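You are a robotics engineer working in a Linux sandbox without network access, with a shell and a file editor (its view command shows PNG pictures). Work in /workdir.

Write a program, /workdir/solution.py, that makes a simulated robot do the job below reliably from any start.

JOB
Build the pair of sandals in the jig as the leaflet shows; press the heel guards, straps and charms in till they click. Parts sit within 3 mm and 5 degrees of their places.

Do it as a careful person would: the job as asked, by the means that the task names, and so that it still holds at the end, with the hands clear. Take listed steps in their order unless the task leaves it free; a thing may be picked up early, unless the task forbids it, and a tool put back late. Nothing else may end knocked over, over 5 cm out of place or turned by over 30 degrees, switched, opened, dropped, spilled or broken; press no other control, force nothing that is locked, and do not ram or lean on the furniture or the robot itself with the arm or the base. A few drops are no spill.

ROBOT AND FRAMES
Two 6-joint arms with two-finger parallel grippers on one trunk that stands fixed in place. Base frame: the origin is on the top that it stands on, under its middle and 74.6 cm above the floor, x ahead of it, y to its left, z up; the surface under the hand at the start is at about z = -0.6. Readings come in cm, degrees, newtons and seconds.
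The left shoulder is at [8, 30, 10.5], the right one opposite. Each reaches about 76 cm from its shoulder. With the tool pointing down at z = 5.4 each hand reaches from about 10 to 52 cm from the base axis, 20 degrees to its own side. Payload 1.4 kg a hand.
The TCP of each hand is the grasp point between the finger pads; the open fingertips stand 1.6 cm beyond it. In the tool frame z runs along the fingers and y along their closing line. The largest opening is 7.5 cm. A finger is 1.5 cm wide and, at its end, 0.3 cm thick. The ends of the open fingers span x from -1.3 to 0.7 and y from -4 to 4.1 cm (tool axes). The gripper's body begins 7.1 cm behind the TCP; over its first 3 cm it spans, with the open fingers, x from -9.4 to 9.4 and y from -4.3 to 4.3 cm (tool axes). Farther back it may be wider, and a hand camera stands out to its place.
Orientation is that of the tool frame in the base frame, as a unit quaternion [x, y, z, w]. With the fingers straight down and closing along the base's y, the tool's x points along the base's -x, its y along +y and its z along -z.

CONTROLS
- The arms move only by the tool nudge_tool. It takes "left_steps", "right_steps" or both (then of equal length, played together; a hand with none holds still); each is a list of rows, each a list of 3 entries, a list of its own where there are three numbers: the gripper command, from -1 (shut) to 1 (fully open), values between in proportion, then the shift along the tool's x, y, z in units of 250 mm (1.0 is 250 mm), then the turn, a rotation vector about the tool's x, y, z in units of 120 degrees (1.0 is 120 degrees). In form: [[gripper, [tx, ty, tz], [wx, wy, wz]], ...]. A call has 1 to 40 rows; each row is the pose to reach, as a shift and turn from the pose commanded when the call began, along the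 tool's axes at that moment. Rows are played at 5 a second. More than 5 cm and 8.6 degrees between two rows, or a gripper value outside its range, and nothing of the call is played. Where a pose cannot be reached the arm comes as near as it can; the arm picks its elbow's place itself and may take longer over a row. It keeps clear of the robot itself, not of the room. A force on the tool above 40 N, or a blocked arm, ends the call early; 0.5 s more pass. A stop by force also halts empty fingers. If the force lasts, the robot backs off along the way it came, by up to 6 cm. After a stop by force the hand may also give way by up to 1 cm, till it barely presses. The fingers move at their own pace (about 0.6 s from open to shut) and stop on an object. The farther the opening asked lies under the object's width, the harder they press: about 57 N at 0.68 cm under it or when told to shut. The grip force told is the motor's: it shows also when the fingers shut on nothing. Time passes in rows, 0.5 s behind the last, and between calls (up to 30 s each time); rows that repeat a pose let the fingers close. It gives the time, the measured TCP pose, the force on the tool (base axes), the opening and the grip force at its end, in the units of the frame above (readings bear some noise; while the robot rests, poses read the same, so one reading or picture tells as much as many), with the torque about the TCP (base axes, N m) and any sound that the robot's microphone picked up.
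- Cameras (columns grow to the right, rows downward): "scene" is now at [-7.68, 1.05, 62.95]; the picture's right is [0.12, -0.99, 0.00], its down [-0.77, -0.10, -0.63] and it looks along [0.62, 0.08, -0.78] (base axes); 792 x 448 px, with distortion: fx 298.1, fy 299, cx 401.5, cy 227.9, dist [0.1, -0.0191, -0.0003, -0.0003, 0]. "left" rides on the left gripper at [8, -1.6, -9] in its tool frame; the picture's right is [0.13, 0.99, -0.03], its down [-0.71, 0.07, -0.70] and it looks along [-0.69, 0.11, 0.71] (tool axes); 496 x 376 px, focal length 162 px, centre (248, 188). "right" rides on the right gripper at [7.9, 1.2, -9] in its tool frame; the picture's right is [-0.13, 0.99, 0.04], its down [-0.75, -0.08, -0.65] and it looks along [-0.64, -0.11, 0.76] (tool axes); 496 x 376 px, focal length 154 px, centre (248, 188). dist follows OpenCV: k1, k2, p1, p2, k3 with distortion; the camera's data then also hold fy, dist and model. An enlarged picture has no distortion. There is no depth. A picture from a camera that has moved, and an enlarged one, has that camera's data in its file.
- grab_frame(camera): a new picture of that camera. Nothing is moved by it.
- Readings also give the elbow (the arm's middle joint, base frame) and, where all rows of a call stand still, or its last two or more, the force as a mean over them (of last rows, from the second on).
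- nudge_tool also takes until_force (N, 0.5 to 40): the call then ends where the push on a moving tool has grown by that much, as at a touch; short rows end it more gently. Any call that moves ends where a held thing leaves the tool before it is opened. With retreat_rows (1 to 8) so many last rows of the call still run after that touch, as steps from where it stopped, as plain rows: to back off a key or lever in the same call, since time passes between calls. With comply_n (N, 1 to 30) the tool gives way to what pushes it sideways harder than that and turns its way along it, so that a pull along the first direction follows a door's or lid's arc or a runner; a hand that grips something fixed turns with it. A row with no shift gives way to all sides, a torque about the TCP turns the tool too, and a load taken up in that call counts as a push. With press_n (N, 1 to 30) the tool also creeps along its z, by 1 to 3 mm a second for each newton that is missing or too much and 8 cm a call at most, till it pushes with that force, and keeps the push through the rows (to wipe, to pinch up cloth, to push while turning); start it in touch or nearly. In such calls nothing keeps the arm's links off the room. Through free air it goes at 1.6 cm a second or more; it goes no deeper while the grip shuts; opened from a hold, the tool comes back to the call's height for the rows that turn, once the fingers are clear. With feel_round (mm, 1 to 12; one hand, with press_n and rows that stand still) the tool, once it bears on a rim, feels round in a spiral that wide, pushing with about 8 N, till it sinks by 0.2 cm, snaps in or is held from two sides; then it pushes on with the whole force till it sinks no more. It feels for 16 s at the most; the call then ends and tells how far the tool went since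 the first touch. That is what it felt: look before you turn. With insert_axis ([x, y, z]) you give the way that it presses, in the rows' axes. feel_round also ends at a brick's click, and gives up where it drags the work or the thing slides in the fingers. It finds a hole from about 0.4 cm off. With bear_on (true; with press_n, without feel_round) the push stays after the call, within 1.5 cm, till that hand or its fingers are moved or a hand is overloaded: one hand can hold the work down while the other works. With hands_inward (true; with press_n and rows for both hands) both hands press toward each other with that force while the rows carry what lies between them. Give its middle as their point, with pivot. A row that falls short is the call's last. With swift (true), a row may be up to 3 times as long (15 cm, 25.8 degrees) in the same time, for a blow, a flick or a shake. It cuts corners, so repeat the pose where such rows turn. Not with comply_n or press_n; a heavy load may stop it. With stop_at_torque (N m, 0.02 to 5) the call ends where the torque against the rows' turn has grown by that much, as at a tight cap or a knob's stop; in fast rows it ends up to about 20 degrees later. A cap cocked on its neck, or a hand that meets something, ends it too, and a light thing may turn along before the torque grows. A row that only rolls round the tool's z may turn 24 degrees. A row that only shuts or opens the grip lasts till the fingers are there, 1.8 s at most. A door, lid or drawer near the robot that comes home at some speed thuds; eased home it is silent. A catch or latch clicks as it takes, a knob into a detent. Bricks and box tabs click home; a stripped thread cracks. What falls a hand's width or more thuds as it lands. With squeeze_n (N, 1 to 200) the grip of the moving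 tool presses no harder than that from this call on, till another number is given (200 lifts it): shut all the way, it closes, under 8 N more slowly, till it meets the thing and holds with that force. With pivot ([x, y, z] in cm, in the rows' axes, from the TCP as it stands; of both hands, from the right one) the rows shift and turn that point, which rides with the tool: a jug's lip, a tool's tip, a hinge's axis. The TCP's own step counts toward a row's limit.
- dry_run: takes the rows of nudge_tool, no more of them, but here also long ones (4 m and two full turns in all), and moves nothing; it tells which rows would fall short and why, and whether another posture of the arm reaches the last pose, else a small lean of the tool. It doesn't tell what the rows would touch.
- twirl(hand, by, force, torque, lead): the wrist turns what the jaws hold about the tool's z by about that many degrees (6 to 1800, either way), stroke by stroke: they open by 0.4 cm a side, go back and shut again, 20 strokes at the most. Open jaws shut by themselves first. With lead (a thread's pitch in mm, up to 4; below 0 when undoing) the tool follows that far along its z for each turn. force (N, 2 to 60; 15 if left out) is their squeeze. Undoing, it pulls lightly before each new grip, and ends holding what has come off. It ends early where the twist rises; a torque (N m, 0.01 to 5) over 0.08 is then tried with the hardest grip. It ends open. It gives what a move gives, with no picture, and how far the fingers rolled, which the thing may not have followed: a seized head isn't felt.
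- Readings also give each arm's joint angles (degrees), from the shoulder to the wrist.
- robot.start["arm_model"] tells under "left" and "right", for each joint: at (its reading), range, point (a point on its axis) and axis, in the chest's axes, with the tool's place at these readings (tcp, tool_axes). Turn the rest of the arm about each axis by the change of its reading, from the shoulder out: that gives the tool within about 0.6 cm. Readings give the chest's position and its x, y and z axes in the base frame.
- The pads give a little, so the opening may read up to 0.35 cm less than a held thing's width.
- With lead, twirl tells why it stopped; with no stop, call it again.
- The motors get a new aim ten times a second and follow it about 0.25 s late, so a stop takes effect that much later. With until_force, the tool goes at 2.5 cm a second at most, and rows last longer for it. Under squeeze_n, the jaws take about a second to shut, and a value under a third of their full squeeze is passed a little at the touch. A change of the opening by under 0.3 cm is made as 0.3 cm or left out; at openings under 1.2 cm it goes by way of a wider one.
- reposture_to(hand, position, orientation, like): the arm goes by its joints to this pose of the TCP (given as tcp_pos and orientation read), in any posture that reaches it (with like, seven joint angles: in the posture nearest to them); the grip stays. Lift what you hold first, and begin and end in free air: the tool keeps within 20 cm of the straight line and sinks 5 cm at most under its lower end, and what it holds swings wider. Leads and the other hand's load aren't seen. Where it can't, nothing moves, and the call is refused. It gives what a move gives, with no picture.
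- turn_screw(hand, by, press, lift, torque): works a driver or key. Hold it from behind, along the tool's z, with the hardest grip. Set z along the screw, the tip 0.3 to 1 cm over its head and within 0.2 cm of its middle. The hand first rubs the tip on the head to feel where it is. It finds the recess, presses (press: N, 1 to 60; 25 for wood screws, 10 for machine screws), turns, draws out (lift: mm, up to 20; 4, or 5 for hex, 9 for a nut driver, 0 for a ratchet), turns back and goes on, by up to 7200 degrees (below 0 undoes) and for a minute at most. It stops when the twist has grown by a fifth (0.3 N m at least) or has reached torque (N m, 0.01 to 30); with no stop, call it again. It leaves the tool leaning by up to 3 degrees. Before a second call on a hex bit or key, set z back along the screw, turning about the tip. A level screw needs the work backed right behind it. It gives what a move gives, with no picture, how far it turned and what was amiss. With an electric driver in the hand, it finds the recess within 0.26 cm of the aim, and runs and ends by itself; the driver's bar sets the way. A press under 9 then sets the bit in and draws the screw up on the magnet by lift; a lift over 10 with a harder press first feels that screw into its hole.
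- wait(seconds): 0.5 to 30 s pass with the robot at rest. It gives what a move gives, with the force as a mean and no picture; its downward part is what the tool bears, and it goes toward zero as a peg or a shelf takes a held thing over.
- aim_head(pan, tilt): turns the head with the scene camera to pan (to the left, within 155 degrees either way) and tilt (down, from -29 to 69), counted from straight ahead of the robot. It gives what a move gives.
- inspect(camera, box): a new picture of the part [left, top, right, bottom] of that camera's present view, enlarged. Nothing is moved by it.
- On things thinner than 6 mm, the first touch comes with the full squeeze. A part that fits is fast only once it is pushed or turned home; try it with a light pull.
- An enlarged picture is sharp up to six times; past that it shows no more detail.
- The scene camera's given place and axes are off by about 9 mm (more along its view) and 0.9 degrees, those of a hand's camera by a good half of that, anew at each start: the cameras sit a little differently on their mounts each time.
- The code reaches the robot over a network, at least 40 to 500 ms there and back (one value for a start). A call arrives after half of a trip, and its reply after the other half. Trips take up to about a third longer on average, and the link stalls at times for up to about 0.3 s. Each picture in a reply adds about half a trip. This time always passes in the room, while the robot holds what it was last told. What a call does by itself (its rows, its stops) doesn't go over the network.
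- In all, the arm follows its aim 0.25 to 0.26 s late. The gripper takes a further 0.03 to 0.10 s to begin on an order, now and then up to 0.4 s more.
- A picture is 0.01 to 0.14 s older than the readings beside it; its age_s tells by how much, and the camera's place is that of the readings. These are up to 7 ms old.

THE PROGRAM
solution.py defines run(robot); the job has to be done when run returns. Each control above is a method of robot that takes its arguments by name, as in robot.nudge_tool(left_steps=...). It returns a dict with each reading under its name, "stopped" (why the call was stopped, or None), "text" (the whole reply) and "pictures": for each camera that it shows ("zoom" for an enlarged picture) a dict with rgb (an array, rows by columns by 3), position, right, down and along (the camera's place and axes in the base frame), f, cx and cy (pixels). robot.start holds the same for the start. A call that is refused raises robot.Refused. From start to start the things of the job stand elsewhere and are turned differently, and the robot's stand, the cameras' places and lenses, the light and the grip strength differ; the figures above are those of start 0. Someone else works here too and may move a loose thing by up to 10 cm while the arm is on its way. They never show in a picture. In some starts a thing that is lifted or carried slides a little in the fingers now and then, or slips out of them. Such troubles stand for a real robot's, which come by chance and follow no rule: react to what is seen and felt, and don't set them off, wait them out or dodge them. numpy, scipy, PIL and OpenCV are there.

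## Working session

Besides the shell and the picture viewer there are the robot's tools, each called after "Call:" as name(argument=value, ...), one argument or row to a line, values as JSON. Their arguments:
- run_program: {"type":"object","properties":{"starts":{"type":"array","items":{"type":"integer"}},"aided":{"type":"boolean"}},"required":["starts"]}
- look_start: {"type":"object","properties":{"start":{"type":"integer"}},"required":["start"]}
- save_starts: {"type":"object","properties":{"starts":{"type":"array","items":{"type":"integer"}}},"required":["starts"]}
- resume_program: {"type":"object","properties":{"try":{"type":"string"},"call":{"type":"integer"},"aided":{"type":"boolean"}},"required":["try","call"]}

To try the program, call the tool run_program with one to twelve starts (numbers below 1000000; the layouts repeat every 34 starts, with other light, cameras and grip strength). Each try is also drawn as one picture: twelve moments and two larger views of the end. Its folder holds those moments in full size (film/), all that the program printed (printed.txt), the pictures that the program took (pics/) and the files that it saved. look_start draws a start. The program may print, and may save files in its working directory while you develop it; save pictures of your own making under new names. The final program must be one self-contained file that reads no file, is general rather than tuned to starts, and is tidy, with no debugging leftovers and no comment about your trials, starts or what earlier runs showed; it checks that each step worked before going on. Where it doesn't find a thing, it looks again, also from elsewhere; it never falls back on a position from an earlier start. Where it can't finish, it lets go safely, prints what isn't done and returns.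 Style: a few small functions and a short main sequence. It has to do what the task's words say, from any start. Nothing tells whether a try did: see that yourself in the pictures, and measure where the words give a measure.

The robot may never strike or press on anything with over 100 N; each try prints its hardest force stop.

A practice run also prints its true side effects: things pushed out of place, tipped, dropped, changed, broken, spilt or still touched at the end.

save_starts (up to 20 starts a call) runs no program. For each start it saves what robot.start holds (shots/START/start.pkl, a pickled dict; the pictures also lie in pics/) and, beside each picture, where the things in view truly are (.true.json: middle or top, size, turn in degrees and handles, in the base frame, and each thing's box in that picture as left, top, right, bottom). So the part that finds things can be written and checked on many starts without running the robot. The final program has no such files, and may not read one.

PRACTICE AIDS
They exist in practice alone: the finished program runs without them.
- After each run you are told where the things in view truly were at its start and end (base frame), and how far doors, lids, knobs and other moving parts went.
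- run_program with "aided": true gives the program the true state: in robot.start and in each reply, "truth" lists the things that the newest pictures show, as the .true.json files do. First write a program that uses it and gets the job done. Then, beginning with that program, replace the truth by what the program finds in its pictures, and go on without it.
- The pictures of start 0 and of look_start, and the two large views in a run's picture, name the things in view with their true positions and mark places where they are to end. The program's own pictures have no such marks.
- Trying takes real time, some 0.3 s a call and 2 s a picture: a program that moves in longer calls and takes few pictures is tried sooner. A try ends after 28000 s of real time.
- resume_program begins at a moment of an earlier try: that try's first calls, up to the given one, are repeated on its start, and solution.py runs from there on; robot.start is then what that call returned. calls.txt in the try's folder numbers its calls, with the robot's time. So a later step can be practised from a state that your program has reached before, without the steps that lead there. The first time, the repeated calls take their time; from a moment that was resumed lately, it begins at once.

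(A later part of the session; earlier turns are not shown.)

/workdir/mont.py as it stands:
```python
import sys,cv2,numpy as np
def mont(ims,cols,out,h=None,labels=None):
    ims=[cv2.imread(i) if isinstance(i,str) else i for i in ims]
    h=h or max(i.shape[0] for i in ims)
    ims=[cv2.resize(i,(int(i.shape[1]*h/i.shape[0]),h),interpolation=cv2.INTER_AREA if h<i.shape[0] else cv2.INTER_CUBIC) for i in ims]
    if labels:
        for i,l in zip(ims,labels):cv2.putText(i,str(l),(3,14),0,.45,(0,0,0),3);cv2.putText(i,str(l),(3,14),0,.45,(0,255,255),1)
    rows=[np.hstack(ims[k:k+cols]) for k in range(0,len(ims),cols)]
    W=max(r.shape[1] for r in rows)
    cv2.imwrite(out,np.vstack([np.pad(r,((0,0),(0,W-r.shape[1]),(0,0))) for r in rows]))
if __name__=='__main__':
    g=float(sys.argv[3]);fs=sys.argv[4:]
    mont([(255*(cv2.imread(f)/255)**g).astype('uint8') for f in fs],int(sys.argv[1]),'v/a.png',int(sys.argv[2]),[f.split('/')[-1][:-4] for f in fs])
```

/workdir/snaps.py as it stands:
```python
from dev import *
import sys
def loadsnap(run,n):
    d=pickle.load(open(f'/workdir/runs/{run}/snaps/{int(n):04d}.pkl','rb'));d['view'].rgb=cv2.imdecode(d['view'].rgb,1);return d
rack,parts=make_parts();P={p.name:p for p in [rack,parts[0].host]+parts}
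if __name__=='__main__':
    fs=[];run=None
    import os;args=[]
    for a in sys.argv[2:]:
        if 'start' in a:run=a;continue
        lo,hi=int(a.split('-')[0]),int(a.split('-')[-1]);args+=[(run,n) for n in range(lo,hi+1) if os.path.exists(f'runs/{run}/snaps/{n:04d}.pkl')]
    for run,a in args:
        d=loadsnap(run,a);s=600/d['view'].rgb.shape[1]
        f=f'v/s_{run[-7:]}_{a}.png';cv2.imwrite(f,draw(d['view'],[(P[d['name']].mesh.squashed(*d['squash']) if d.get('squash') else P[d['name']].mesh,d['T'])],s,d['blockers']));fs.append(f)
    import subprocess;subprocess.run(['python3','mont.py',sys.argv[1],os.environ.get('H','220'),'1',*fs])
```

```bash
cd /workdir && export OPENBLAS_NUM_THREADS=1 && H=260 python3 snaps.py 4 056_start249 520-562
```

```text
(no output)
```

View /workdir/v/a.png

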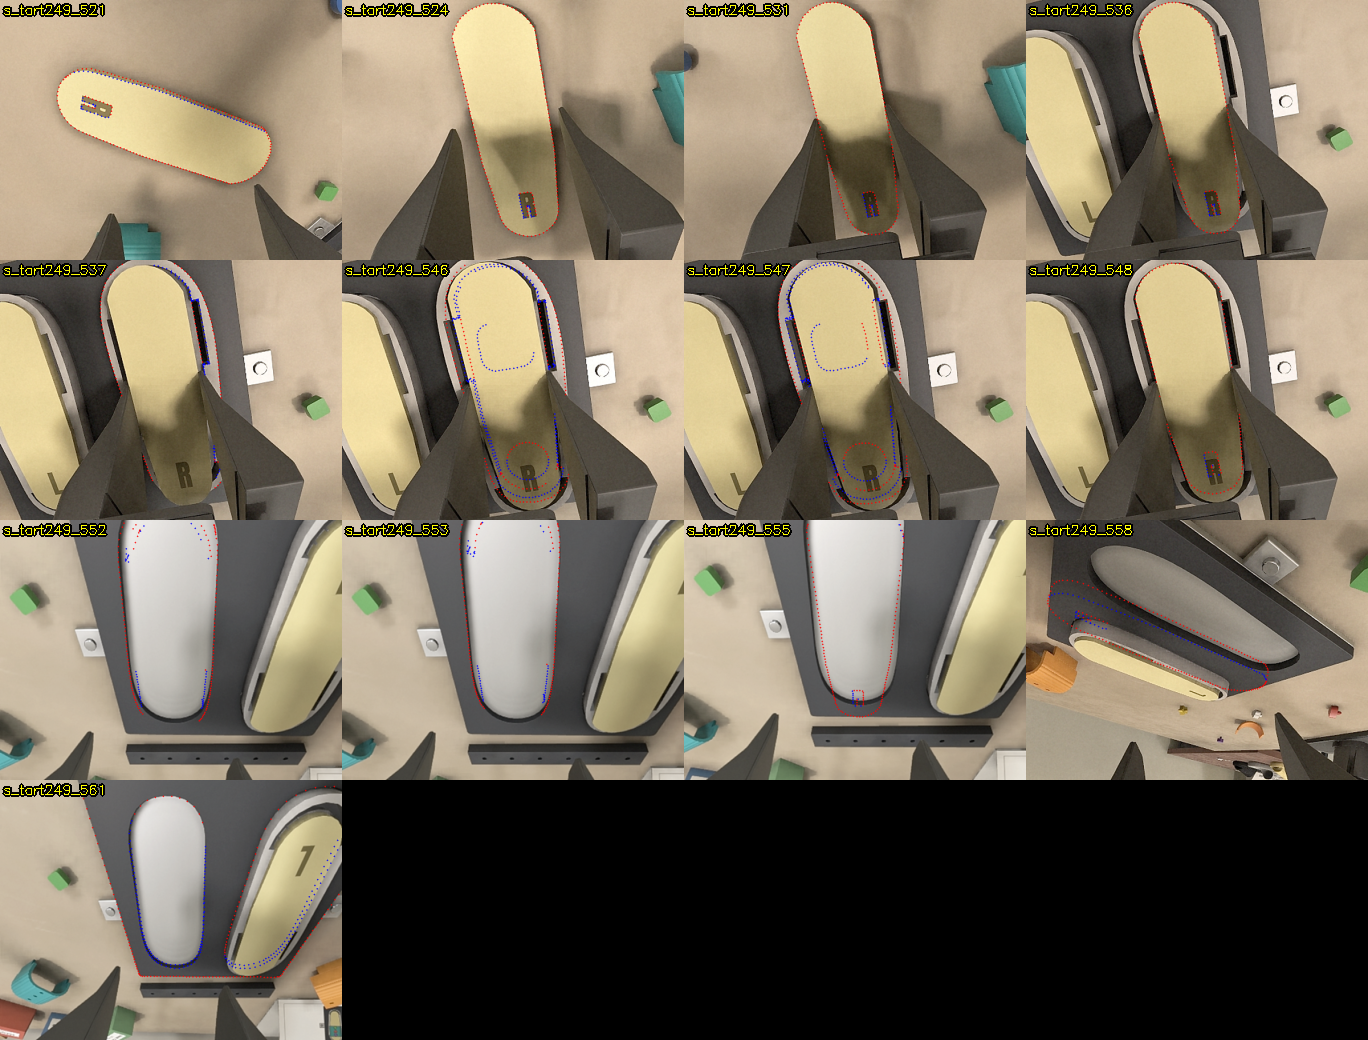

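```bash
cd /workdir && sed -n '540,550p' runs/056_start249/calls.txt | cut -c1-300; ls runs/056_start249 | head -20; cat src/4_arm.py
```

```text
540 1145.8 s nudge_tool
541 1149.0 s nudge_tool
542 1152.0 s nudge_tool
543 1153.8 s nudge_tool
544 1159.8 s nudge_tool
545 1161.8 s nudge_tool
546 1161.9 s inspect
547 1162.4 s inspect
548 1162.8 s inspect
549 1168.5 s nudge_tool
550 1170.7 s nudge_tool
calls.txt
ck0119.pkl
ck0145.pkl
ck0167.pkl
ck0184.pkl
ck0204.pkl
ck0225.pkl
ck0242.pkl
ck0257.pkl
ck0274.pkl
ck0299.pkl
ck0330.pkl
ck0346.pkl
ck0373.pkl
ck0399.pkl
ck0433.pkl
ck0460.pkl
ck0492.pkl
ck0518.pkl
ck0548.pkl


# ------------------------------------------------------------------ the arms

LINKS = [('z', (0, 0, 0)), ('y', (2, 0, 0)), ('y', (0, 0, 26.4)), ('y', (-6, 0, 24.5)), ('x', (0, 0, 7.4)), ('z', (0, 0, 0))]
TOOL = pose((4.4, 0, 16.63))
LIMITS = np.array([(-145, 145), (-88, 118), (24, 175), (-88, 88), (-88, 88), (-118, 118)])
FRICTION = np.array([.25, .7, -.55, .55, .55, .4])  # how far each joint trails its command, signed for dithering
STIFFNESS = np.array([2.44, 2.44, 2.44, .305, .305, .305])  # N cm per square degree
WIDEST, TIP = 7.5, 1.6
LEAST_GAP = .2  # how near a hand is planned to come to where the robot would stop it, to keep clear of itself
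# A finger's cross-sections: z, back and front x, inner and outer y
FINGER = np.array([(TIP, -.5, .65, .005, .2), (-1.1, -3, .65, .08, .68), (-3, -5, .65, .2, 1.5), (-5.1, -9.5, .65, .28, 2.55)])


def chain(q):
    """Frames of the six joints and of the tool, in the arm's own frame."""
    frames = [np.eye(4)]
    for j, (axis, offset) in enumerate(LINKS):
        frames.append(frames[-1] @ pose(offset) @ turn(axis, q[..., j]))
    return np.stack(frames[1:] + [frames[-1] @ TOOL], -3)


def forward(q):
    return chain(q)[..., -1, :, :]


def inverse(T):
    """Joint angles for tool poses in the arm's own frame; NaN where out of reach."""
    wrist = (T @ inv(TOOL))[..., :3, 3]
    q1 = np.arctan2(wrist[..., 1], wrist[..., 0])
    R = turn('z', -np.degrees(q1)) @ T
    pitch = (np.arctan2(R[..., 0, 2], R[..., 2, 2]) + np.pi / 4) % (2 * np.pi) - np.pi / 4
    x, z = norm(wrist[..., :2], axis=-1) - 2 - 7.4 * np.sin(pitch), wrist[..., 2] - 7.4 * np.cos(pitch)
    upper, fore = 26.4, np.hypot(6, 24.5)
    cos = (x * x + z * z - upper ** 2 - fore ** 2) / (2 * upper * fore)
    bend = np.arccos(np.where(abs(cos) < 1, cos, np.nan))
    q2 = np.arctan2(x, z) - np.arctan2(fore * np.sin(bend), upper + fore * np.cos(bend))
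    q3 = bend + np.arctan2(6, 24.5)
    q5, q6 = -np.arcsin(np.clip(R[..., 1, 2], -1, 1)), np.arctan2(R[..., 1, 0], R[..., 1, 1])
    return np.degrees(np.stack([q1, q2, q3, pitch - q2 - q3, q5, q6], -1))


def leeway(q):
    """Degrees to the nearest joint limit; those of a nearly straight elbow add little reach and count less."""
    return np.nan_to_num(np.minimum((q - LIMITS[:, 0]) / (1, 1, 3, 1, 1, 1), LIMITS[:, 1] - q).min(-1), nan=-99)


def jacobian(q):
    """How the tool shifts and turns with each joint."""
    places = forward(q + np.r_[np.zeros((1, 6)), .01 * np.eye(6)])
    return gap(places[0], places[1:]).T / .01


def gravity_loads(q):
    """Rough moments of the arm's weight about its joints."""
    frames = chain(q)
    places, axes = frames[..., :6, :3, 3], np.stack([frames[..., j, :3, 'xyz'.index(a)] for j, (a, _) in enumerate(LINKS)], -2)
    masses = np.array([0, .6, 1.1, .75, .65, .8])
    centres = np.concatenate([places[..., :5, :], move(frames[..., 5, :, :], [(0, 0, 8.8)])], -2)
    levers = np.einsum('jk,...kx->...jx', np.triu(np.ones((6, 6))) * masses, centres) - masses[::-1].cumsum()[::-1, None] * places
    return (np.cross(levers, (0, 0, -.1)) * axes).sum(-1)


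def finger_rings(width, side):
    return [np.array([(x, side * (y + width / 2), z) for x, y in ((back, inner), (front, inner), (front, outer), (back, outer))])
            for z, back, front, inner, outer in FINGER]


def finger_triangles(width):
    return np.vstack([loft(*finger_rings(width, side)) for side in (-1, 1)])


def finger_points(width):
    """Points on both fingers, for one opening or many."""
    points = []
    for z in TIP - np.array([0, .25, .5, .8, 1.2, 1.8, 2.7, 3.6, 4.6, 5.7, 6.8]):
        back, front, inner, outer = (np.interp(-z, -FINGER[:, 0], column) for column in FINGER.T[1:])
        points += itertools.product(np.linspace(back, front, 5), (-outer, -inner, inner, outer), [z])
    return points + np.sign(points) * (0, .5, 0) * np.asarray(width)[..., None, None]


SHUT_TIPS = finger_points(0)[:20]


class Arm:
    """One arm: what its motors read (`read`), where its joints truly are (`q`), and its moves."""

    # Calibration terms: base pose, camera mount, joint offsets, and the joints' sag and play under load
    USUAL = np.array([[0] * 6, [0] * 6, [0] * 6, [.02, .04, .02, .2, .22, .2], [.14, .33, .15, .1, .11, .14]])
    SPREAD = np.array([[1.5, 1.5, 1.5, 1, 1.5, 2], [.45, .45, .8, .5, .5, .5], [1e-3, 1, 1.5, 2, 2, 2],
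                       [.01, .02, .06, .15, .15, .1], [.05, .12, .05, .08, .05, .05]])

    def __init__(self, robot, side, stand):
        self.robot, self.side, self.stand, self.other = robot, side, stand, None
        self.mounting = pose((6, 30 if side == 'left' else -30, 10.5))
        self.picture = robot.start['pictures'][side]
        self.given_base, self.given_mount = stand @ self.mounting, inv(self.tool_reading(robot.start)) @ inv(self.mounting) @ camera_pose(self.picture)
        self.sightings, self.touches, self.bias, self.opening, self.white = [], [], np.zeros(6), WIDEST, np.full(3, 150.)
        self.load, self.grasp, self.span, self.clicked, self.barred = None, None, None, False, []
        self.least_gap = LEAST_GAP
        self.use(self.USUAL)
        self.take_readings(robot.start)
        self.synchronise()
        self.home = self.q

    def use(self, terms):
        self.terms, self.base = terms, nudged(self.given_base, terms[0])
        self.mount = self.given_mount @ nudged(np.eye(4), terms[1])

    def errors(self, read, drive=0.):
        loads = gravity_loads(read) - np.degrees(STIFFNESS) / 100 * drive
        return self.terms[2] + self.terms[3] * loads + self.terms[4] * np.tanh(loads / (.27, .2, .35, .08, .14, .18))

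    def tool_reading(self, reply):
        R = Rotation.from_quat(reply[self.side + '_orientation']).as_matrix()
        return inv(self.mounting) @ pose(reply[self.side + '_tcp_pos'], R)

    def take_readings(self, reply):
        """Blends the joint readings with the tool's finer position reading."""
        a, sign = reply[self.side + '_joint angles'], -1 if self.side == 'left' else 1
        read = np.array([sign * a[0], a[1], a[3], a[4], sign * (a[5] - 90), sign * a[6]])
        slopes, miss = jacobian(read), gap(forward(read), self.tool_reading(reply))
        trust = slopes.T / np.array([.015, .015, .015, .08, .08, .08]) ** 2
        self.read = read + np.linalg.solve(np.eye(6) / .04 ** 2 + trust @ slopes, trust @ miss)
        self.reply, self.width = reply, reply[self.side + '_grip_width']

    def synchronise(self):
        """Commands the present pose outright, so that the next rows start from a known command."""
        self.command = self.read
        for back in (0, .5, 2):
            target = self.read.clip(LIMITS[:, 0] + back, LIMITS[:, 1] - back) - (0, 0, back, 0, 0, 0)
            T = self.mounting @ forward(target)
            try:
                self.take_readings(self.robot.reposture_to(
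                    hand=self.side, position=T[:3, 3].tolist(), like=self.reply[self.side + '_joint angles'],
                    orientation=Rotation.from_matrix(T[:3, :3]).as_quat().tolist()))
            except self.robot.Refused:
                continue
            self.command = target
            return

    @property
    def q(self):
        return self.read + self.errors(self.read, self.command - self.read)

    @property
    def tool(self):
        return self.place(self.q)

    def place(self, q):
        return self.base @ forward(q)

    def joints(self, T):
        return inverse(inv(self.base) @ T)

    def leeway(self, q):
        return leeway(q - self.terms[2])

    def calibrate(self):
        """Fits the arm's errors to all sightings and touches of the jig."""
        read, drive, seen = (np.array(column) for column in zip(*self.sightings))

        def misses(x):
            self.use(x.reshape(5, 6) * self.SPREAD + self.USUAL)
            placed = self.place(read + self.errors(read, drive)) @ self.mount @ seen
            felt = [move(self.place(at + self.errors(at, push)), finger_points(0))[:, 2].min() - JIG_TOP for at, push in self.touches]
            return np.r_[(gap(np.eye(4), placed) / [.05, .05, .05, .12, .12, .12]).ravel(), np.array(felt) / .015, x]
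        best = least_squares(misses, ((self.terms - self.USUAL) / self.SPREAD).ravel(), loss='soft_l1', f_scale=2.5, max_nfev=20)
        misses(best.x)
        return best.fun[:6 * len(read)].reshape(-1, 6)  # DEV

    def rows(self, commands):
        steps = inv(forward(self.command)) @ forward(commands)
        return {self.side + '_steps': [[self.opening / 3.75 - 1, (s[:3, 3] / 25).tolist(), (w / 120).tolist()] for s, w in zip(steps, angles(steps))]}

    def play(self, commands, **options):
        for first in range(0, len(commands), 24):
            part = np.array(commands[first:first + 24])
            try:
                self.take_readings(self.robot.nudge_tool(**self.rows(part), **options))
            except self.robot.Refused as refusal:
                self.synchronise()
                raise Trouble(refusal)
            self.command = part[-1]
            self.clicked |= any(sound in self.reply['text'] for sound in ('snap', 'click'))
            if self.reply['stopped'] or 'short' in self.reply['text']:
                why = self.reply['stopped'] or 'the arm fell short'
                log('STOP', self.reply['stopped'], self.reply['text'][:0], self.read, part[-1])  # DEV
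                if not self.reply['stopped']:
                    self.barred.append(self.command + self.errors(self.command))
                for arm in self, self.other:  # a stop resets the commands of both
                    arm.take_readings(self.reply)
                    arm.synchronise()
                if 'squeeze_n' not in options:
                    raise Trouble(why)

    def commands(self, path):
        return path - self.errors(path - self.terms[2]) + self.bias

    def shake(self, path, strengths, extra=0., **options):
        """Follows the tool poses while all joints shake, by so many times their friction, and then stands still."""
        q = self.joints(path)
        if self.leeway(q).min() < 0:
            raise Trouble('the %s arm cannot reach there' % self.side)
        commands = self.commands(q) + extra
        shakes = np.outer(strengths * (-1) ** np.arange(len(path)), FRICTION)
        self.play(np.vstack([commands + shakes, commands[-1:]]), **options)

    def glide(self, goal, settle=0, stride=.8, extra=0.):
        """Moves the tool straight to the goal; a fading shake of `settle` rows more takes out the joints' friction."""
        start = self.tool
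        step = gap(start, goal)
        count = int(max(norm(step[:3]), norm(step[3:]) / 3) / stride) + 2
        shares = np.r_[np.linspace(0, 1, count + 1)[1:], np.ones(settle)]
        path = np.array([nudged(start, share * step) for share in shares])
        self.shake(path, np.r_[np.full(count, 2.5), np.linspace(2.8, 1, settle)], extra)

    def settle(self, goal, tolerance, points=((0, 0, TIP),)):
        """Glides to the goal till these points of the tool lie within the tolerance of their places. Returns the miss."""
        for tried in range(4):
            if tried == 2 and (abs(self.joints(goal) - self.q) > .4 + abs(FRICTION)).any():
                self.synchronise()
            self.glide(goal, 10)
            self.bias = (self.bias + .25 * (self.joints(goal) - self.q).clip(-.4, .4)).clip(-.35, .35)
            miss = norm((move(self.tool, points) - move(goal, points)) * (1, 1, .6), axis=1).max()
            log('  settle', miss, gap(goal, self.tool))  # DEV
            if miss < tolerance:
                break
        return miss

    def rise(self, height):
        """Goes straight up, as far as the arm can."""
        goals = pose(np.outer(np.linspace(height, .2, 8), (0, 0, 1))) @ self.tool
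        self.glide(goals[np.argmax(self.leeway(self.joints(goals)) > 1)], 1, .5)

    def give(self, T, point):
        """How far the joints give for each newton with which a point that rides with the tool presses down."""
        force, lever = -self.base[2, :3], self.base[:3, :3].T @ (point - T[:3, 3])
        return jacobian(self.joints(T)).T @ np.r_[force, np.radians(np.cross(lever, force))] / STIFFNESS

    def stir(self, T, point, reach, twist, force=3):
        """Presses lightly with the point while the tool circles round the pose and turns to and fro."""
        phase = np.linspace(0, 1, 22)
        size, way = abs(np.sin(np.pi * phase)) ** .5, np.exp(4j * np.pi * phase)
        steps = np.c_[reach * way.real, reach * way.imag, np.zeros((22, 3)), twist * np.sin(6 * np.pi * phase)] * size[:, None]
        self.shake(np.array([nudged(T, step) for step in steps]), np.full(22, 2.8), force * self.give(T, point))

    def push(self, T, point, forces):
        """Presses straight down with the point, with these forces one after the other."""
        self.shake(np.array([T] * len(forces)), np.full(len(forces), 2.), np.outer(forces, self.give(T, point)))

    def touch_down(self, T, level):
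        """Lowers the fingers from the pose till they touch a surface near this level. Returns the surface's height."""
        T = lift(level - .2 - move(T, finger_points(self.width))[:, 2].min()) @ T
        self.glide(T, 2, .4)
        self.push(T, move(T, (0, 0, TIP)), np.array([1, 2, 3, 3, 3, 3]))
        return move(self.tool, finger_points(self.width))[:, 2].min()

    def grip(self, opening, squeeze=200):
        self.opening = np.clip(opening, 0, WIDEST)
        self.play([self.command] * 3, squeeze_n=squeeze)

    def pinch(self, squeeze):
        """Shuts the fingers with this force, till a soft thing gives way no more."""
        for _ in range(4):
            before = self.width
            self.grip(0, squeeze)
            if squeeze > 8 or before - self.width < .06:
                break

    def view(self, point, size):
        """An enlarged picture of the ball of this size around the point."""
        camera = self.tool @ self.mount
        reply = self.robot.inspect(camera=self.side, box=zoom_box(View(self.picture, camera), point, size, 31))
        LAST[:] = reply, self  # DEV
        return View(reply['pictures']['zoom'], camera, self.white)
```

```bash
cd /workdir && cat src/2_parts.py; cat src/1z_dev.py
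```

```text
# ------------------------------------------------------------------ the jig and the parts (right foot)

JIG_TOP, POCKET_FLOOR, SOLE_HEIGHT = .98, .37, 2.09
POCKET = smooth(np.array([
    (-.2, -8.65), (1.45, -8.4), (2.75, -7.12), (3.12, -5.05), (3.35, -2.03), (3.58, .98), (3.6, 4.01), (3.01, 6.46),
    (1.53, 8.13), (-.4, 8.58), (-2.18, 7.96), (-3.24, 6.32), (-3.55, 3.97), (-3.48, 1.01), (-3.26, -1.99),
    (-3.06, -5), (-2.75, -6.99), (-1.76, -8.24)]), 54)
SOLE, HEEL, ROUND_AT, SQUARE_AT = grow(POCKET, -.11), (0, -5.65), (0, -5.42), (0, 3.18)
RECESS_DEPTH, WELL_DEPTH = .5, 1.29
TOE = np.array([(2.53, 6.1), (2.13, 6.81), (1.53, 7.43), (.815, 7.84), (-.1, 8.02), (-1.05, 7.9), (-1.88, 7.48), (-2.53, 6.63)])
STRAP_SLOT = np.array([(2.53, 1.33), (2.93, 1.33), (2.93, 5.43), (2.53, 5.43)])
GUARD_SLOT = np.vstack([arc(2.52, 186.7, 353.3, 11, HEEL), arc(2.15, 352.2, 187.8, 11, HEEL)])
FLANK = np.vstack([GUARD_SLOT[11], (2.53, -1.45), STRAP_SLOT])
RECESS = np.vstack([FLANK, TOE, mirror(FLANK), GUARD_SLOT[:11]])
BED = grow(np.vstack([FLANK[1], TOE, FLANK[1] * (-1, 1), GUARD_SLOT[:10:-1]]), -.075)
LETTERS = {'left': [(-.36, -6.15), (.4, -6.15), (.4, -5.86), (0, -5.86), (0, -4.22), (-.36, -4.22)],
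           'right': [(-.45, -6.15), (-.1, -6.15), (-.1, -5.3), (.1, -5.3), (.1, -6.15), (.47, -6.15), (.47, -4.4), (.3, -4.22), (-.45, -4.22)]}
PLATE, BOLTS = rounded(21, 21, .5), np.array([(-11.65, 0, 0), (11.65, 0, 0)])
POCKETS = POCKET + (5, 0), mirror(POCKET + (5, 0))
JIG = Mesh([prism(PLATE, POCKET_FLOOR, JIG_TOP), prism(PLATE, 0, POCKET_FLOOR - .001),
            *(cavity(o, POCKET_FLOOR, JIG_TOP) for o in POCKETS)], .5, lambda p: abs(p[:, 2] - POCKET_FLOOR + .001) > 1e-4)
BED_HEIGHT, CUSHION_HEIGHT, GUARD_HEIGHT, STRAP_HEIGHT, RACK_HEIGHT, HEAD, PEG = .85, .7, 3.56, 4.56, 1.29, .8, .6
ROUND, SQUARE = circle(1.484, 24), rounded(3.37, 2.97, .78)
RACK_HOLES = [(3.6 * k - 9, 0) for k in range(6)]


def sole_mesh(flip):
    def shown(points):
        on_floor = [cv2.pointPolygonTest(flip(BED).astype('f'), point[:2], True) > -.2 for point in points]
        return (abs(points[:, 2] + WELL_DEPTH + .001) > 1e-4) & (on_floor | (abs(points[:, 2] + RECESS_DEPTH) > 1e-4))
    wells = [cavity(o, -WELL_DEPTH, -RECESS_DEPTH) for o in (circle(1.555, 20, ROUND_AT), rounded(3.49, 3.12, .86) + SQUARE_AT)]
    slots = [cavity(grow(o, -.002), -WELL_DEPTH - .001, -RECESS_DEPTH) for o in (STRAP_SLOT, mirror(STRAP_SLOT), GUARD_SLOT)]
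    layers = [prism(flip(SOLE), -WELL_DEPTH, 0), prism(flip(SOLE), -SOLE_HEIGHT, -WELL_DEPTH - .001)]
    return Mesh([*layers, cavity(flip(RECESS), -RECESS_DEPTH, 0), *wells, *slots], .25, shown, [ring(flip(RECESS), -RECESS_DEPTH)])


def footbed_mesh(flip, letter):
    return Mesh([prism(flip(BED), 0, BED_HEIGHT), cavity(np.array(letter), BED_HEIGHT - .005, BED_HEIGHT)], .25)


def guard_mesh():
    section = np.array([(2.215, GUARD_HEIGHT), (2.485, GUARD_HEIGHT), (2.485, 0), (2.215, 0)])
    return Mesh([loft(*[np.c_[np.outer(section[:, 0], way), section[:, 1]] for way in arc(1, 190.2, 349.8, 13)])], .15)


def strap_mesh():
    ways = np.vstack([(1, 0), arc(1, 0, 90, 7)])
    half = np.vstack([(2.92, 1.24), ways[1:] * (2, 1.96) + (.92, STRAP_HEIGHT - 1.96)])
    outer = np.vstack([half, mirror(half)])
    inner = outer - .36 * np.vstack([ways, mirror(ways)])
    band = loft(*[np.array([(o[0], -2.8, o[1]), (o[0], 2.8, o[1]), (i[0], 2.8, i[1]), (i[0], -2.8, i[1])]) for o, i in zip(outer, inner)])
    tabs = [prism(rounded(.33, 3.98, .01, 2) + (x, .4), 0, 1.241) for x in (-2.735, 2.735)]
    holes = [cavity(circle(.265, 12, (0, y)), STRAP_HEIGHT - .005, STRAP_HEIGHT) for y in (-1.9, 0, 1.9)]
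    return Mesh([band, *tabs, *holes], .2, lambda p: abs(p[:, 2] - 1.241) > 1e-4)


def rack_mesh():
    holes = [cavity(circle(.255, 12, at), RACK_HEIGHT - .005, RACK_HEIGHT) for at in RACK_HOLES]
    return Mesh([prism(rounded(21.94, 2.8, .03, 2), 0, RACK_HEIGHT), *holes], .2)


def charm_mesh(outline):
    peg = loft(ring(circle(.138, 12), -PEG), ring(circle(.24, 12), .19 - PEG), ring(circle(.24, 12), .001))
    return Mesh([prism(outline, 0, HEAD), peg], .08, lambda p: abs(p[:, 2] - .001) > 1e-4)


def both_halves(half):
    """A closed outline from its right half, which runs from the heel end to the toe end."""
    return np.vstack([half, mirror(half[1:-1])])


def five_times(half):
    """A five-fold outline from half a sector, which runs from a notch to the point at the toe end."""
    sector = np.vstack([half, mirror(half[1:-1])])
    return np.vstack([sector @ turn('z', 72 * k)[:2, :2].T for k in range(5)])


CHARMS = {
    'cloud': both_halves(np.array([(0, -.49), (.621, -.49), (.81, -.396), (.896, -.195), (.898, -.02), (.697, .195), (.487, .226),
                                   (.435, .454), (.221, .616), (0, .659)])),
    'ball': circle(.78, 24),
    'star': five_times(np.array([(.309, .425), (.077, .842), (0, .878)])),
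    'diamond': rounded(1.37, 1.37, .195, 3) @ turn('z', 45)[:2, :2],
    'heart': both_halves(np.array([(0, -.773), (.086, -.69), (.742, .021), (.819, .256), (.745, .524), (.52, .7), (.226, .703), (0, .531)])),
    'flower': five_times(np.array([(.323, .446), (.293, .632), (.169, .764), (0, .815)]))}
HEART_ALLOWANCE = -2.3  # degrees by which it is set back, as it turns a little while it is pressed in


def stable_rests(mesh, symmetry):
    """Directions, in a shape's own frame, that may point down while it lies at rest."""
    planes = ConvexHull(mesh.hull).equations
    normals, depths = planes[:, :3], -planes @ (*mesh.centre_of_mass, 1)
    feet = mesh.centre_of_mass + normals * depths[:, None]
    stable = ((feet @ normals.T + planes[:, 3]).max(1) < .02) & (depths < 2.2 * depths.min() + .1)
    rests = []
    for normal in normals[stable][np.argsort(depths[stable])]:
        if all((symmetry[:, :3, :3] @ normal @ rest).max() < .9 for rest in rests):
            rests.append(normal)
    return rests


def steadiness(mesh, rest):
    """By how many degrees a shape can be tipped before it falls off this rest."""
    points = move(righted(rest), mesh.hull - mesh.centre_of_mass)
    foot = points[points[:, 2] < points[:, 2].min() + .003 * mesh.size]
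    return np.degrees(np.arctan2((foot[:, :2] @ circle(1).T).max(0).min(), -foot[0, 2]))


def orientations(rests, symmetry, step):
    """Turns that lay a shape on each of these rests at all headings, leaving out look-alikes."""
    turns = []
    for rest in rests:
        alike = (symmetry[:, :3, :3] @ rest @ rest > .999).sum()
        turns += list(turn('z', np.arange(0, 360 / alike, step)) @ righted(rest))
    return np.array(turns)


def folds(count):
    return turn('z', np.arange(count) * 360 / count)


class Part:
    """A thing on the table. Its place is `seat` in the frame of its `host`, which it enters by `entry` cm."""

    def __init__(self, name, kind, mesh, colour, symmetry=folds(1), host=None, seat=None, entry=0., outlines=None):
        self.name, self.kind, self.mesh, self.colour, self.symmetry = name, kind, mesh, colour, symmetry
        self.host, self.seat, self.entry, self.outlines = host, seat, entry, outlines
        self.rests = stable_rests(mesh, symmetry) if kind in ('guard', 'strap', 'charm') else [np.array([0, 0, -1.])]
        self.rests += [np.array([0, -1., 0])] * (kind == 'rack')
        self.T, self.presses = None, 0
        self.last_places, self.wrong_places, self.hints, self.searches, self.sights, self.failed_holds = [], [], [], [], [], []
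        self.placed = self.clicked = self.confirmed = self.seen_closely = self.carried = self.turned_over = False

    @property
    def middle(self):
        return move(self.T, self.mesh.middle)

    @property
    def seats(self):
        """Its place as it may be turned there, all looking alike."""
        return self.host.T @ self.seat @ self.symmetry

    @property
    def outline(self):
        """The ground that it covers."""
        return cv2.convexHull(move(self.T, self.mesh.hull)[:, :2].astype('f'))[:, 0]

    def distance_to(self, points):
        """From the ground that it covers to the nearest of the points; below 0 for one inside."""
        outline = self.outline
        return -max(cv2.pointPolygonTest(outline, (float(p[0]), float(p[1])), True) for p in points)

    def may_be_at(self, point):
        """False where it was looked for in vain, and for a white part at the jig's bolts, which look much like it."""
        return all(norm((point - at)[:2]) > 1.5 for at in self.wrong_places + list(BOLTS) * (self.colour == 'white' and not self.carried))

    def follow_hint(self, least):
        """Supposes that it lies where something looked most like it."""
        score, spot = max((hint for hint in self.hints if self.may_be_at(hint[1])), key=lambda hint: hint[0], default=(0, None))
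        if score > least and self.mesh.size < 5:
            self.T = self.poses_at(spot + (0, 0, .6), 360)[0]

    def lose(self):
        (self.last_places if self.confirmed else self.wrong_places).append(self.middle * (1, 1, 0))
        self.last_places = self.last_places or self.wrong_places[:1]
        self.T, self.wrong_places, self.confirmed, self.seen_closely = None, self.wrong_places * (not self.confirmed), False, False

    def look_alike(self, T, like):
        """Of the poses that look the same as T, the one that is turned least from `like`."""
        return T @ self.symmetry[norm(angles(inv(like) @ T @ self.symmetry), axis=1).argmin()]

    def poses_at(self, point, step, rests=None):
        """All the ways it may lie with its middle at the point."""
        return pose(point) @ orientations(rests or self.rests, self.symmetry, step) @ pose(-self.mesh.middle)


def make_parts():
    """The rack, and the parts in the order of the leaflet."""
    jig = Part('jig', 'jig', JIG, 'dark')
    jig.T, jig.placed = np.eye(4), True
    feet = [('left', mirror, -5, 'orange', [('cloud', 'white', 1), ('ball', 'blue', 24), ('star', 'yellow', 5)]),
            ('right', np.array, 5, 'teal', [('diamond', 'green', 4), ('heart', 'red', 1), ('flower', 'purple', 5)])]
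    either_end = np.array([np.eye(4), lift(GUARD_HEIGHT) @ turn('y', 180)])
    either_face = np.array([np.eye(4), lift(CUSHION_HEIGHT) @ turn('y', 180)])
    parts = []
    for foot, flip, x, colour, charms in feet:
        sole = Part(foot + ' sole', 'sole', sole_mesh(flip), 'white', folds(1), jig, pose((x, 0, POCKET_FLOOR + SOLE_HEIGHT)), .6,
                    [flip(SOLE), flip(RECESS)])
        strap = Part(colour + ' strap', 'strap', strap_mesh(), colour, folds(1), sole, pose((0, 2.98, -1.24)), 1.24)
        parts += [sole, strap,
                  Part(colour + ' heel guard', 'guard', guard_mesh(), colour, either_end, sole, pose((0, -5.63, -1.26)), 1.26),
                  Part(foot + ' footbed', 'footbed', footbed_mesh(flip, LETTERS[foot]), 'cream', folds(1), sole, lift(-RECESS_DEPTH),
                       RECESS_DEPTH, [flip(BED)])]
        for name, outline, shade, count, at in ('round', ROUND, 'blue', 24, ROUND_AT), ('square', SQUARE, 'pink', 2, SQUARE_AT):
            parts.append(Part('%s %s cushion' % (foot, name), 'cushion', Mesh([prism(outline, 0, CUSHION_HEIGHT)], .12), shade,
                              (folds(count)[:, None] @ either_face).reshape(-1, 4, 4), sole, pose((*at, .05 - WELL_DEPTH)), .75))
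        for y, (name, shade, count) in zip((-1.9, 0, 1.9), charms):
            parts.append(Part('%s %s charm' % (shade, name), 'charm', charm_mesh(CHARMS[name]), shade, folds(count), strap,
                              pose((0, y, STRAP_HEIGHT)) @ turn('z', HEART_ALLOWANCE * (name == 'heart')), PEG))
    parts.sort(key=lambda part: ('sole', 'cushion', 'footbed', 'guard', 'strap', 'charm').index(part.kind))
    return Part('rack', 'rack', rack_mesh(), 'dark', folds(2)), parts
NOTE, LAST, COUNT = [''], [None, None], [0, 0, 0.]  # DEV
def log(*a):  # DEV
    np.set_printoptions(precision=2, suppress=True, linewidth=250)  # DEV
    with open('log.txt', 'a') as f: print('%d %.0fs' % (COUNT[1], COUNT[2]), *[round(float(x), 2) if isinstance(x, (float, np.floating)) else x for x in a], file=f)  # DEV
def snap(view, thing, T, blockers=None, squash=None):  # DEV
    import pickle, os  # DEV
    os.makedirs('snaps', exist_ok=True); COUNT[0] += 1; v = copy.copy(view); v.blurs = {}; v.rgb = cv2.imencode('.png', view.rgb)[1]  # DEV
    pickle.dump(dict(view=v, name=thing.name, guess=thing.T, squash=squash, T=T, blockers=None if blockers is None else blockers.astype('f'), tool=LAST[1].tool, width=LAST[1].width, truth=LAST[0].get('truth')), open('snaps/%04d.pkl' % COUNT[1], 'wb'))  # DEV
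def snap_plan(bench, view):  # DEV
    import pickle  # DEV
    im = np.ascontiguousarray(np.clip(from_above(view, PLAN, .6)[0] / view.white * 170, 0, 255).astype('uint8')[..., ::-1]); u = Room.chart.lookup(bench.clutter, PLAN.points())  # DEV
    im[u > 0] = im[u > 0] * .6 + np.where(u[u > 0, None] > 8, (0, 60, 100), (100, 0, 100))  # DEV
    for p in bench.things(): cv2.polylines(im, [PLAN.cells(p.outline).round().astype('int32')], 1, (255, 255, 0))  # DEV
    cv2.imwrite('plan%04d.png' % COUNT[1], im[::-1]); v = copy.copy(view); v.blurs = {}; v.rgb = cv2.imencode('.jpg', view.rgb, [1, 97])[1]  # DEV
    pickle.dump(dict(view=v, q=[a.q for a in bench.arms], stand=bench.stand, T={p.name: p.T for p in bench.things()}), open('plan%04d.pkl' % COUNT[1], 'wb'))  # DEV
```

```bash
cd /workdir && cat > t90.py <<'E'
import glob,re,sys
for d in sorted(glob.glob('runs/05[36]_start*')):
    t={int(l.split()[0]):(float(l.split()[1]),l.split()[3]) for l in open(d+'/calls.txt') if l[0].isdigit()}
    L=[l for l in open(d+'/log.txt')]
    name=None;out=[]
    for n,l in enumerate(L):
        w=l.split()
        if len(w)>2 and w[2]=='put':
            name=' '.join(w[3:6]);c=int(w[0])
            e=next((int(x.split()[0]) for x in L[n+1:] if x.split()[2:3] and x.split()[2] in('misfit','TROUBLE','recognise','==')),c)
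            for k in range(c+5,e):
                if t[k][1]=='nudge_tool' and 5.6<t[k][0]-t[k-1][0]<6.8 and t.get(k+2,(0,0))[1]=='inspect' and t[k+1][1]=='nudge_tool':out.append('%s@%d'%(name,k))
    print(d[-3:],out)
E
python3 t90.py
```

```text
225 ['orange heel guard@503', 'orange heel guard@556', 'teal heel guard@748']
226 []
228 []
229 ['yellow star charm@768']
230 []
231 []
232 []
233 []
234 []
235 []
236 []
237 ['blue ball charm@639', 'purple flower charm@682']
239 ['red heart charm@495']
243 ['purple flower charm@243']
247 []
249 ['right footbed right@544']
256 ['yellow star charm@179']
257 []
259 ['orange heel guard@163', 'white cloud charm@810']
261 ['teal heel guard@170', 'teal heel guard@575']
263 ['orange strap None@163']
267 []
268 []
271 []
```

```bash
cd /workdir && W=150 ./L 056_start267 "SLANT\|look_over" | awk '$1>1150&&$1<1360'
```

```text
1151 rec yellow star .7 [-.08 .06 .13 .15 .66 -.52] tilt .86 low 5.17 
1151 misfit yellow star .12 .01 .5 clicked True
1151 == green diamond real 2078 cpu 127
1153 rec green diamond .81 [-.34 .17 -.23 .57 .19 2.06] tilt 90.59 low -.23 
1153 aside green diamond right 13.45 None [26.25 -5.89] tilt 90.0 47.4 tool 18.0 24.6 pad [-.03 1.35] w 1.37 2.47
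1158 refit green diamond .71 [-.05 .04 -.11 .5 -.37 -.03]
1159 felt inf
1163 gripped green diamond width 1.25 of 1.37 force 59.5 [.05 .03 .01 . .01 -.17]
1165 refit green diamond .69 [. .06 -.04 -.4 -.73 -.01]
1165 put green diamond None .38 lean .0 grasp off [.12 .02 -.08 -.43 -.38 .04]
1167 refit green diamond .66 [.1 .04 -.05 -1.24 2.94 1.19]
1172 rec green diamond .84 [.14 .19 -.31 -.38 -.08 -1.23] tilt 47.01 low -.31 
1172 direct green diamond right 4.17 strap [5. 1.08] tilt 47.4 .0 tool 41.4 6.0 pad [.04 1.56] w 1.37 2.47
1175 refit green diamond .85 [.04 .19 -.12 .11 -.9 -2.77]
1178 felt -.13
1179 refit green diamond .77 [-. -.11 -.08 .52 .61 -.69]
1182 gripped green diamond width 1.25 of 1.37 force 60.6 [-.01 . -. .01 -.04 .08]
1184 refit green diamond .8 [.04 .09 .13 .44 .15 .79]
1184 put green diamond teal strap .07 lean .0 grasp off [.11 .07 .07 .56 .41 .51]
1187 refit green diamond .87 [.01 .01 -.04 -1.45 .87 .12]
1188 refit teal strap .57 [-.11 -.1 -.03 .04 .1 .56]
1191 depth .27 .85 [-.15 .09 -.26 .41 .09 .14]
1193 push 6.8 [-1.5, -.6, 6.9] [-.03 .12 .14 .28 .01 -.27]
1194 push 13.6 [1.0, .5, 12.2] [-.19 .09 .02 -.13 -.18 .]
1195 push 20.4 [1.4, .2, 20.3] [.04 .09 -.12 .09 .21 -.15]
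1196 push 27.2 [-1.0, .5, 25.2] [-.15 .07 -.27 -.12 .2 -.05]
1197 push 34.0 [-2.5, -.3, 28.7] [-.19 .06 -.51 -.33 .28 .14]
1201 refit teal strap .55 [.05 -.19 -.02 -.02 .17 .24]
1202 refit green diamond .88 [-.21 .06 .29 -.24 .81 -.26]
1202 misfit green diamond .22 .3 .26 clicked False
1205 refit green diamond .81 [.06 -.13 .04 -1.33 -.67 -1.32]
1206 felt inf
1209 gripped green diamond width 1.22 of 1.37 force 59.9 [.02 . -. -.01 -. -.19]
1210 refit green diamond .7 [-. -.09 .01 -.74 .34 -.49]
1212 push 6.8 [2.2, .9, 7.7] [.04 .01 -.13 -.16 -.29 -.24]
1213 push 13.6 [1.5, .5, 12.8] [.09 -.01 -.31 -.25 -.34 -.07]
1214 push 20.4 [.0, -.5, 18.0] [-.08 -.06 -.47 -.72 -.29 .07]
1215 push 27.2 [.9, .7, 23.5] [-.02 -.04 -.56 -.78 -.21 .03]
1216 push 34.0 [.7, .0, 27.6] [.03 -.09 -.61 -.7 -.46 -.16]
1221 rec green diamond .62 [.69 .6 -.13 86.93 90.22 125.26] tilt 90.02 low 5.39 
1221 misfit green diamond .76 1.05 3.21 clicked False
1221 TROUBLE green diamond the green diamond is not in its seat
1223 rec green diamond .63 [.02 .11 -.02 -129.63 -124.66 .09] tilt 90.04 low 5.37 
1223 shove green diamond right [5.63 1.64 6.08] [10.6 . .] 9.61 side .1 axis .72
1226 refit green diamond .75 [.09 -.03 . .8 .14 -.04]
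1229 slide felt -.77 tip -.77
1236 rec green diamond .26 [2.3 -.47 -1.91 68.98 -164.09 -6.25] tilt 87.2 low 3.44 
1237 rec green diamond .15 [1.42 1.19 .13 9.53 174.7 -5.71] tilt 96.52 low 5.41 
1238 rec green diamond .12 [-2.17 1.38 -.28 -6.07 3.2 -9.1] tilt 95.9 low 4.99 
1240 rec green diamond .32 [-.78 -.75 -.16 -22.5 69.42 -32.] tilt 160.09 low 4.89 
1242 rec green diamond .4 [1.71 1.2 -.32 145.64 -64.25 16.57] tilt 67.46 low 5.12 
1244 rec green diamond .21 [.98 1.27 -.34 -43.08 -96.04 -94.53] tilt 5.59 low 5.12 
1244 TROUBLE green diamond the green diamond is not where it was seen
1280 rec green diamond .8 [.17 .97 .36 -.83 2.6 1.17] tilt 47.61 low .19 
1282 rec green diamond .7 [-.03 -.72 .07 .08 -1.18 .33] tilt 46.76 low .07 
1282 aside green diamond right 14.41 None [35.86 -16.89] tilt 47.4 47.4 tool 12.6 12.6 pad [.16 1.23] w 1.37 2.47
1285 refit green diamond .79 [-. .46 .19 .1 -.1 .53]
1288 felt .15
1289 refit green diamond .81 [-. -.31 -.01 .44 -.09 -.33]
1291 gripped green diamond width 1.22 of 1.37 force 60.4 [.08 -.06 -.01 .03 .09 -.11]
1293 refit green diamond .73 [.12 .03 .04 -.13 -.22 .22]
1293 put green diamond None .11 lean .0 grasp off [.08 .08 .04 -.18 -.04 .15]
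1295 refit green diamond .75 [.01 .05 -.04 .39 1.23 1.43]
1300 rec green diamond .72 [-.07 -.18 -.01 -1.67 -1.22 -2.] tilt 48.68 low -.04 
1300 direct green diamond right 5.05 strap [5. 1.08] tilt 47.4 .0 tool 29.4 18.0 pad [.47 1.6] w 1.37 2.47
1303 refit green diamond .86 [-.06 -.07 -.01 -1.58 -.3 .55]
1306 felt .1
1307 refit green diamond .79 [-.04 -.01 -. -1.01 -.09 .44]
1310 gripped green diamond width 1.22 of 1.37 force 59.9 [-.02 -. .01 -.02 .02 .05]
1312 refit green diamond .73 [.06 -.03 -.01 .6 .3 .05]
1312 put green diamond teal strap .19 lean .0 grasp off [-.06 .07 .04 .23 .45 .31]
1315 refit green diamond .7 [.05 .04 -.04 -.18 -.53 .08]
1316 refit teal strap .17 [.13 .17 .04 -.47 .01 -.38]
1317 refit teal strap .29 [-.69 -.19 -.41 -.58 -.46 -.98]
1319 depth .43 .93 [.01 -.01 -.43 .17 -.06 -.17]
1321 push 6.8 [-1.1, -.4, .1] [.1 -1.05 -1.37 -3.38 -.33 .03]
1322 push 13.6 [-.4, .0, .1] [.18 -2.14 -2.61 -6.98 -.64 -.17]
1323 push 20.4 [.1, .0, -1.0] [.22 -3.33 -3.82 -10.59 -1.18 -.16]
1324 push 27.2 [2.6, 2.4, .0] [.44 -4.54 -4.96 -14.2 -1.01 -.01]
1325 push 34.0 [3.2, 1.4, 4.8] [.32 -4.85 -5.22 -15.1 -1.17 -.05]
1329 refit teal strap .15 [.09 -.16 -.11 .31 .17 -.24]
1330 refit teal strap .24 [-.62 -.27 -. .94 -1.97 .55]
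1330 TROUBLE green diamond the teal strap has left its place
1330 == right sole real 2357 cpu 156
1333 refit right sole .67 [.12 -.01 -.71 .45 6.26 -.16]
1334 rec right sole .48 [.01 -1.49 -.36 .83 -.09 -3.47] tilt .83 low -.12 
1335 rec green diamond .39 [-.44 -1.33 -1.73 4.82 90.53 -72.22] tilt 83.06 low 3.34 
1337 rec green diamond .38 [-.24 -1.08 -2.43 -3.26 5.84 .59] tilt 6.69 low 2.74 
1339 rec green diamond .38 [-.12 -.96 -1.6 -124.01 -122.73 29.16] tilt 160.77 low 3.17 
1341 rec green diamond .27 [.6 .51 -.21 3.74 -1.16 46.67] tilt 3.81 low 4.97 
1341 TROUBLE right sole the green diamond is not where it was seen
1341 == green diamond real 2368 cpu 161
1345 rec green diamond .79 [.16 1.26 -.2 -127.62 -126.69 -.27] tilt .3 low -.1 
1345 == right sole real 2373 cpu 162
1347 rec right sole .39 [-.41 .09 .41 -5.21 -11.2 .16] tilt 1.12 low 1.22 
1349 rec right sole .36 [-.61 .61 -1.13 -5.33 -11.67 .19] tilt 1.33 low -.34 
1351 rec right sole .64 [-.43 2.15 -.78 -5.12 -12.23 -.39] tilt 1.43 low .03 
1351 misfit right sole .19 .0 .13 clicked False
1351 == green diamond real 2380 cpu 164
1353 rec green diamond .73 [-.01 .56 -2.68 -179.09 2.62 -.09] tilt 179.11 low .65 
1353 aside green diamond right 35.45 None [28.88 -4.84] tilt 180.0 102.0 tool 48.0 30.0 pad [.47 1.43] w 1.37 2.47
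1356 refit green diamond .23 [.2 -.32 .22 -.34 .62 1.2]
1357 rec green diamond .52 [-1.57 -.41 1.93 -82.37 41.52 31.13] tilt 89.28 low 7.82 
1357 TROUBLE green diamond the green diamond has moved
1359 rec green diamond .7 [.26 -.56 -4.37 .53 10.03 1.02] tilt 169.96 low 1.26 
1359 TROUBLE green diamond no hand gets at the green diamond
```

```bash
cd /workdir && export OPENBLAS_NUM_THREADS=1 && H=260 python3 snaps.py 4 056_start267 1187 1188 1201 1202 1205 1210 1221 1223 1226 1236 1240 1316
```

```text
(no output)
```

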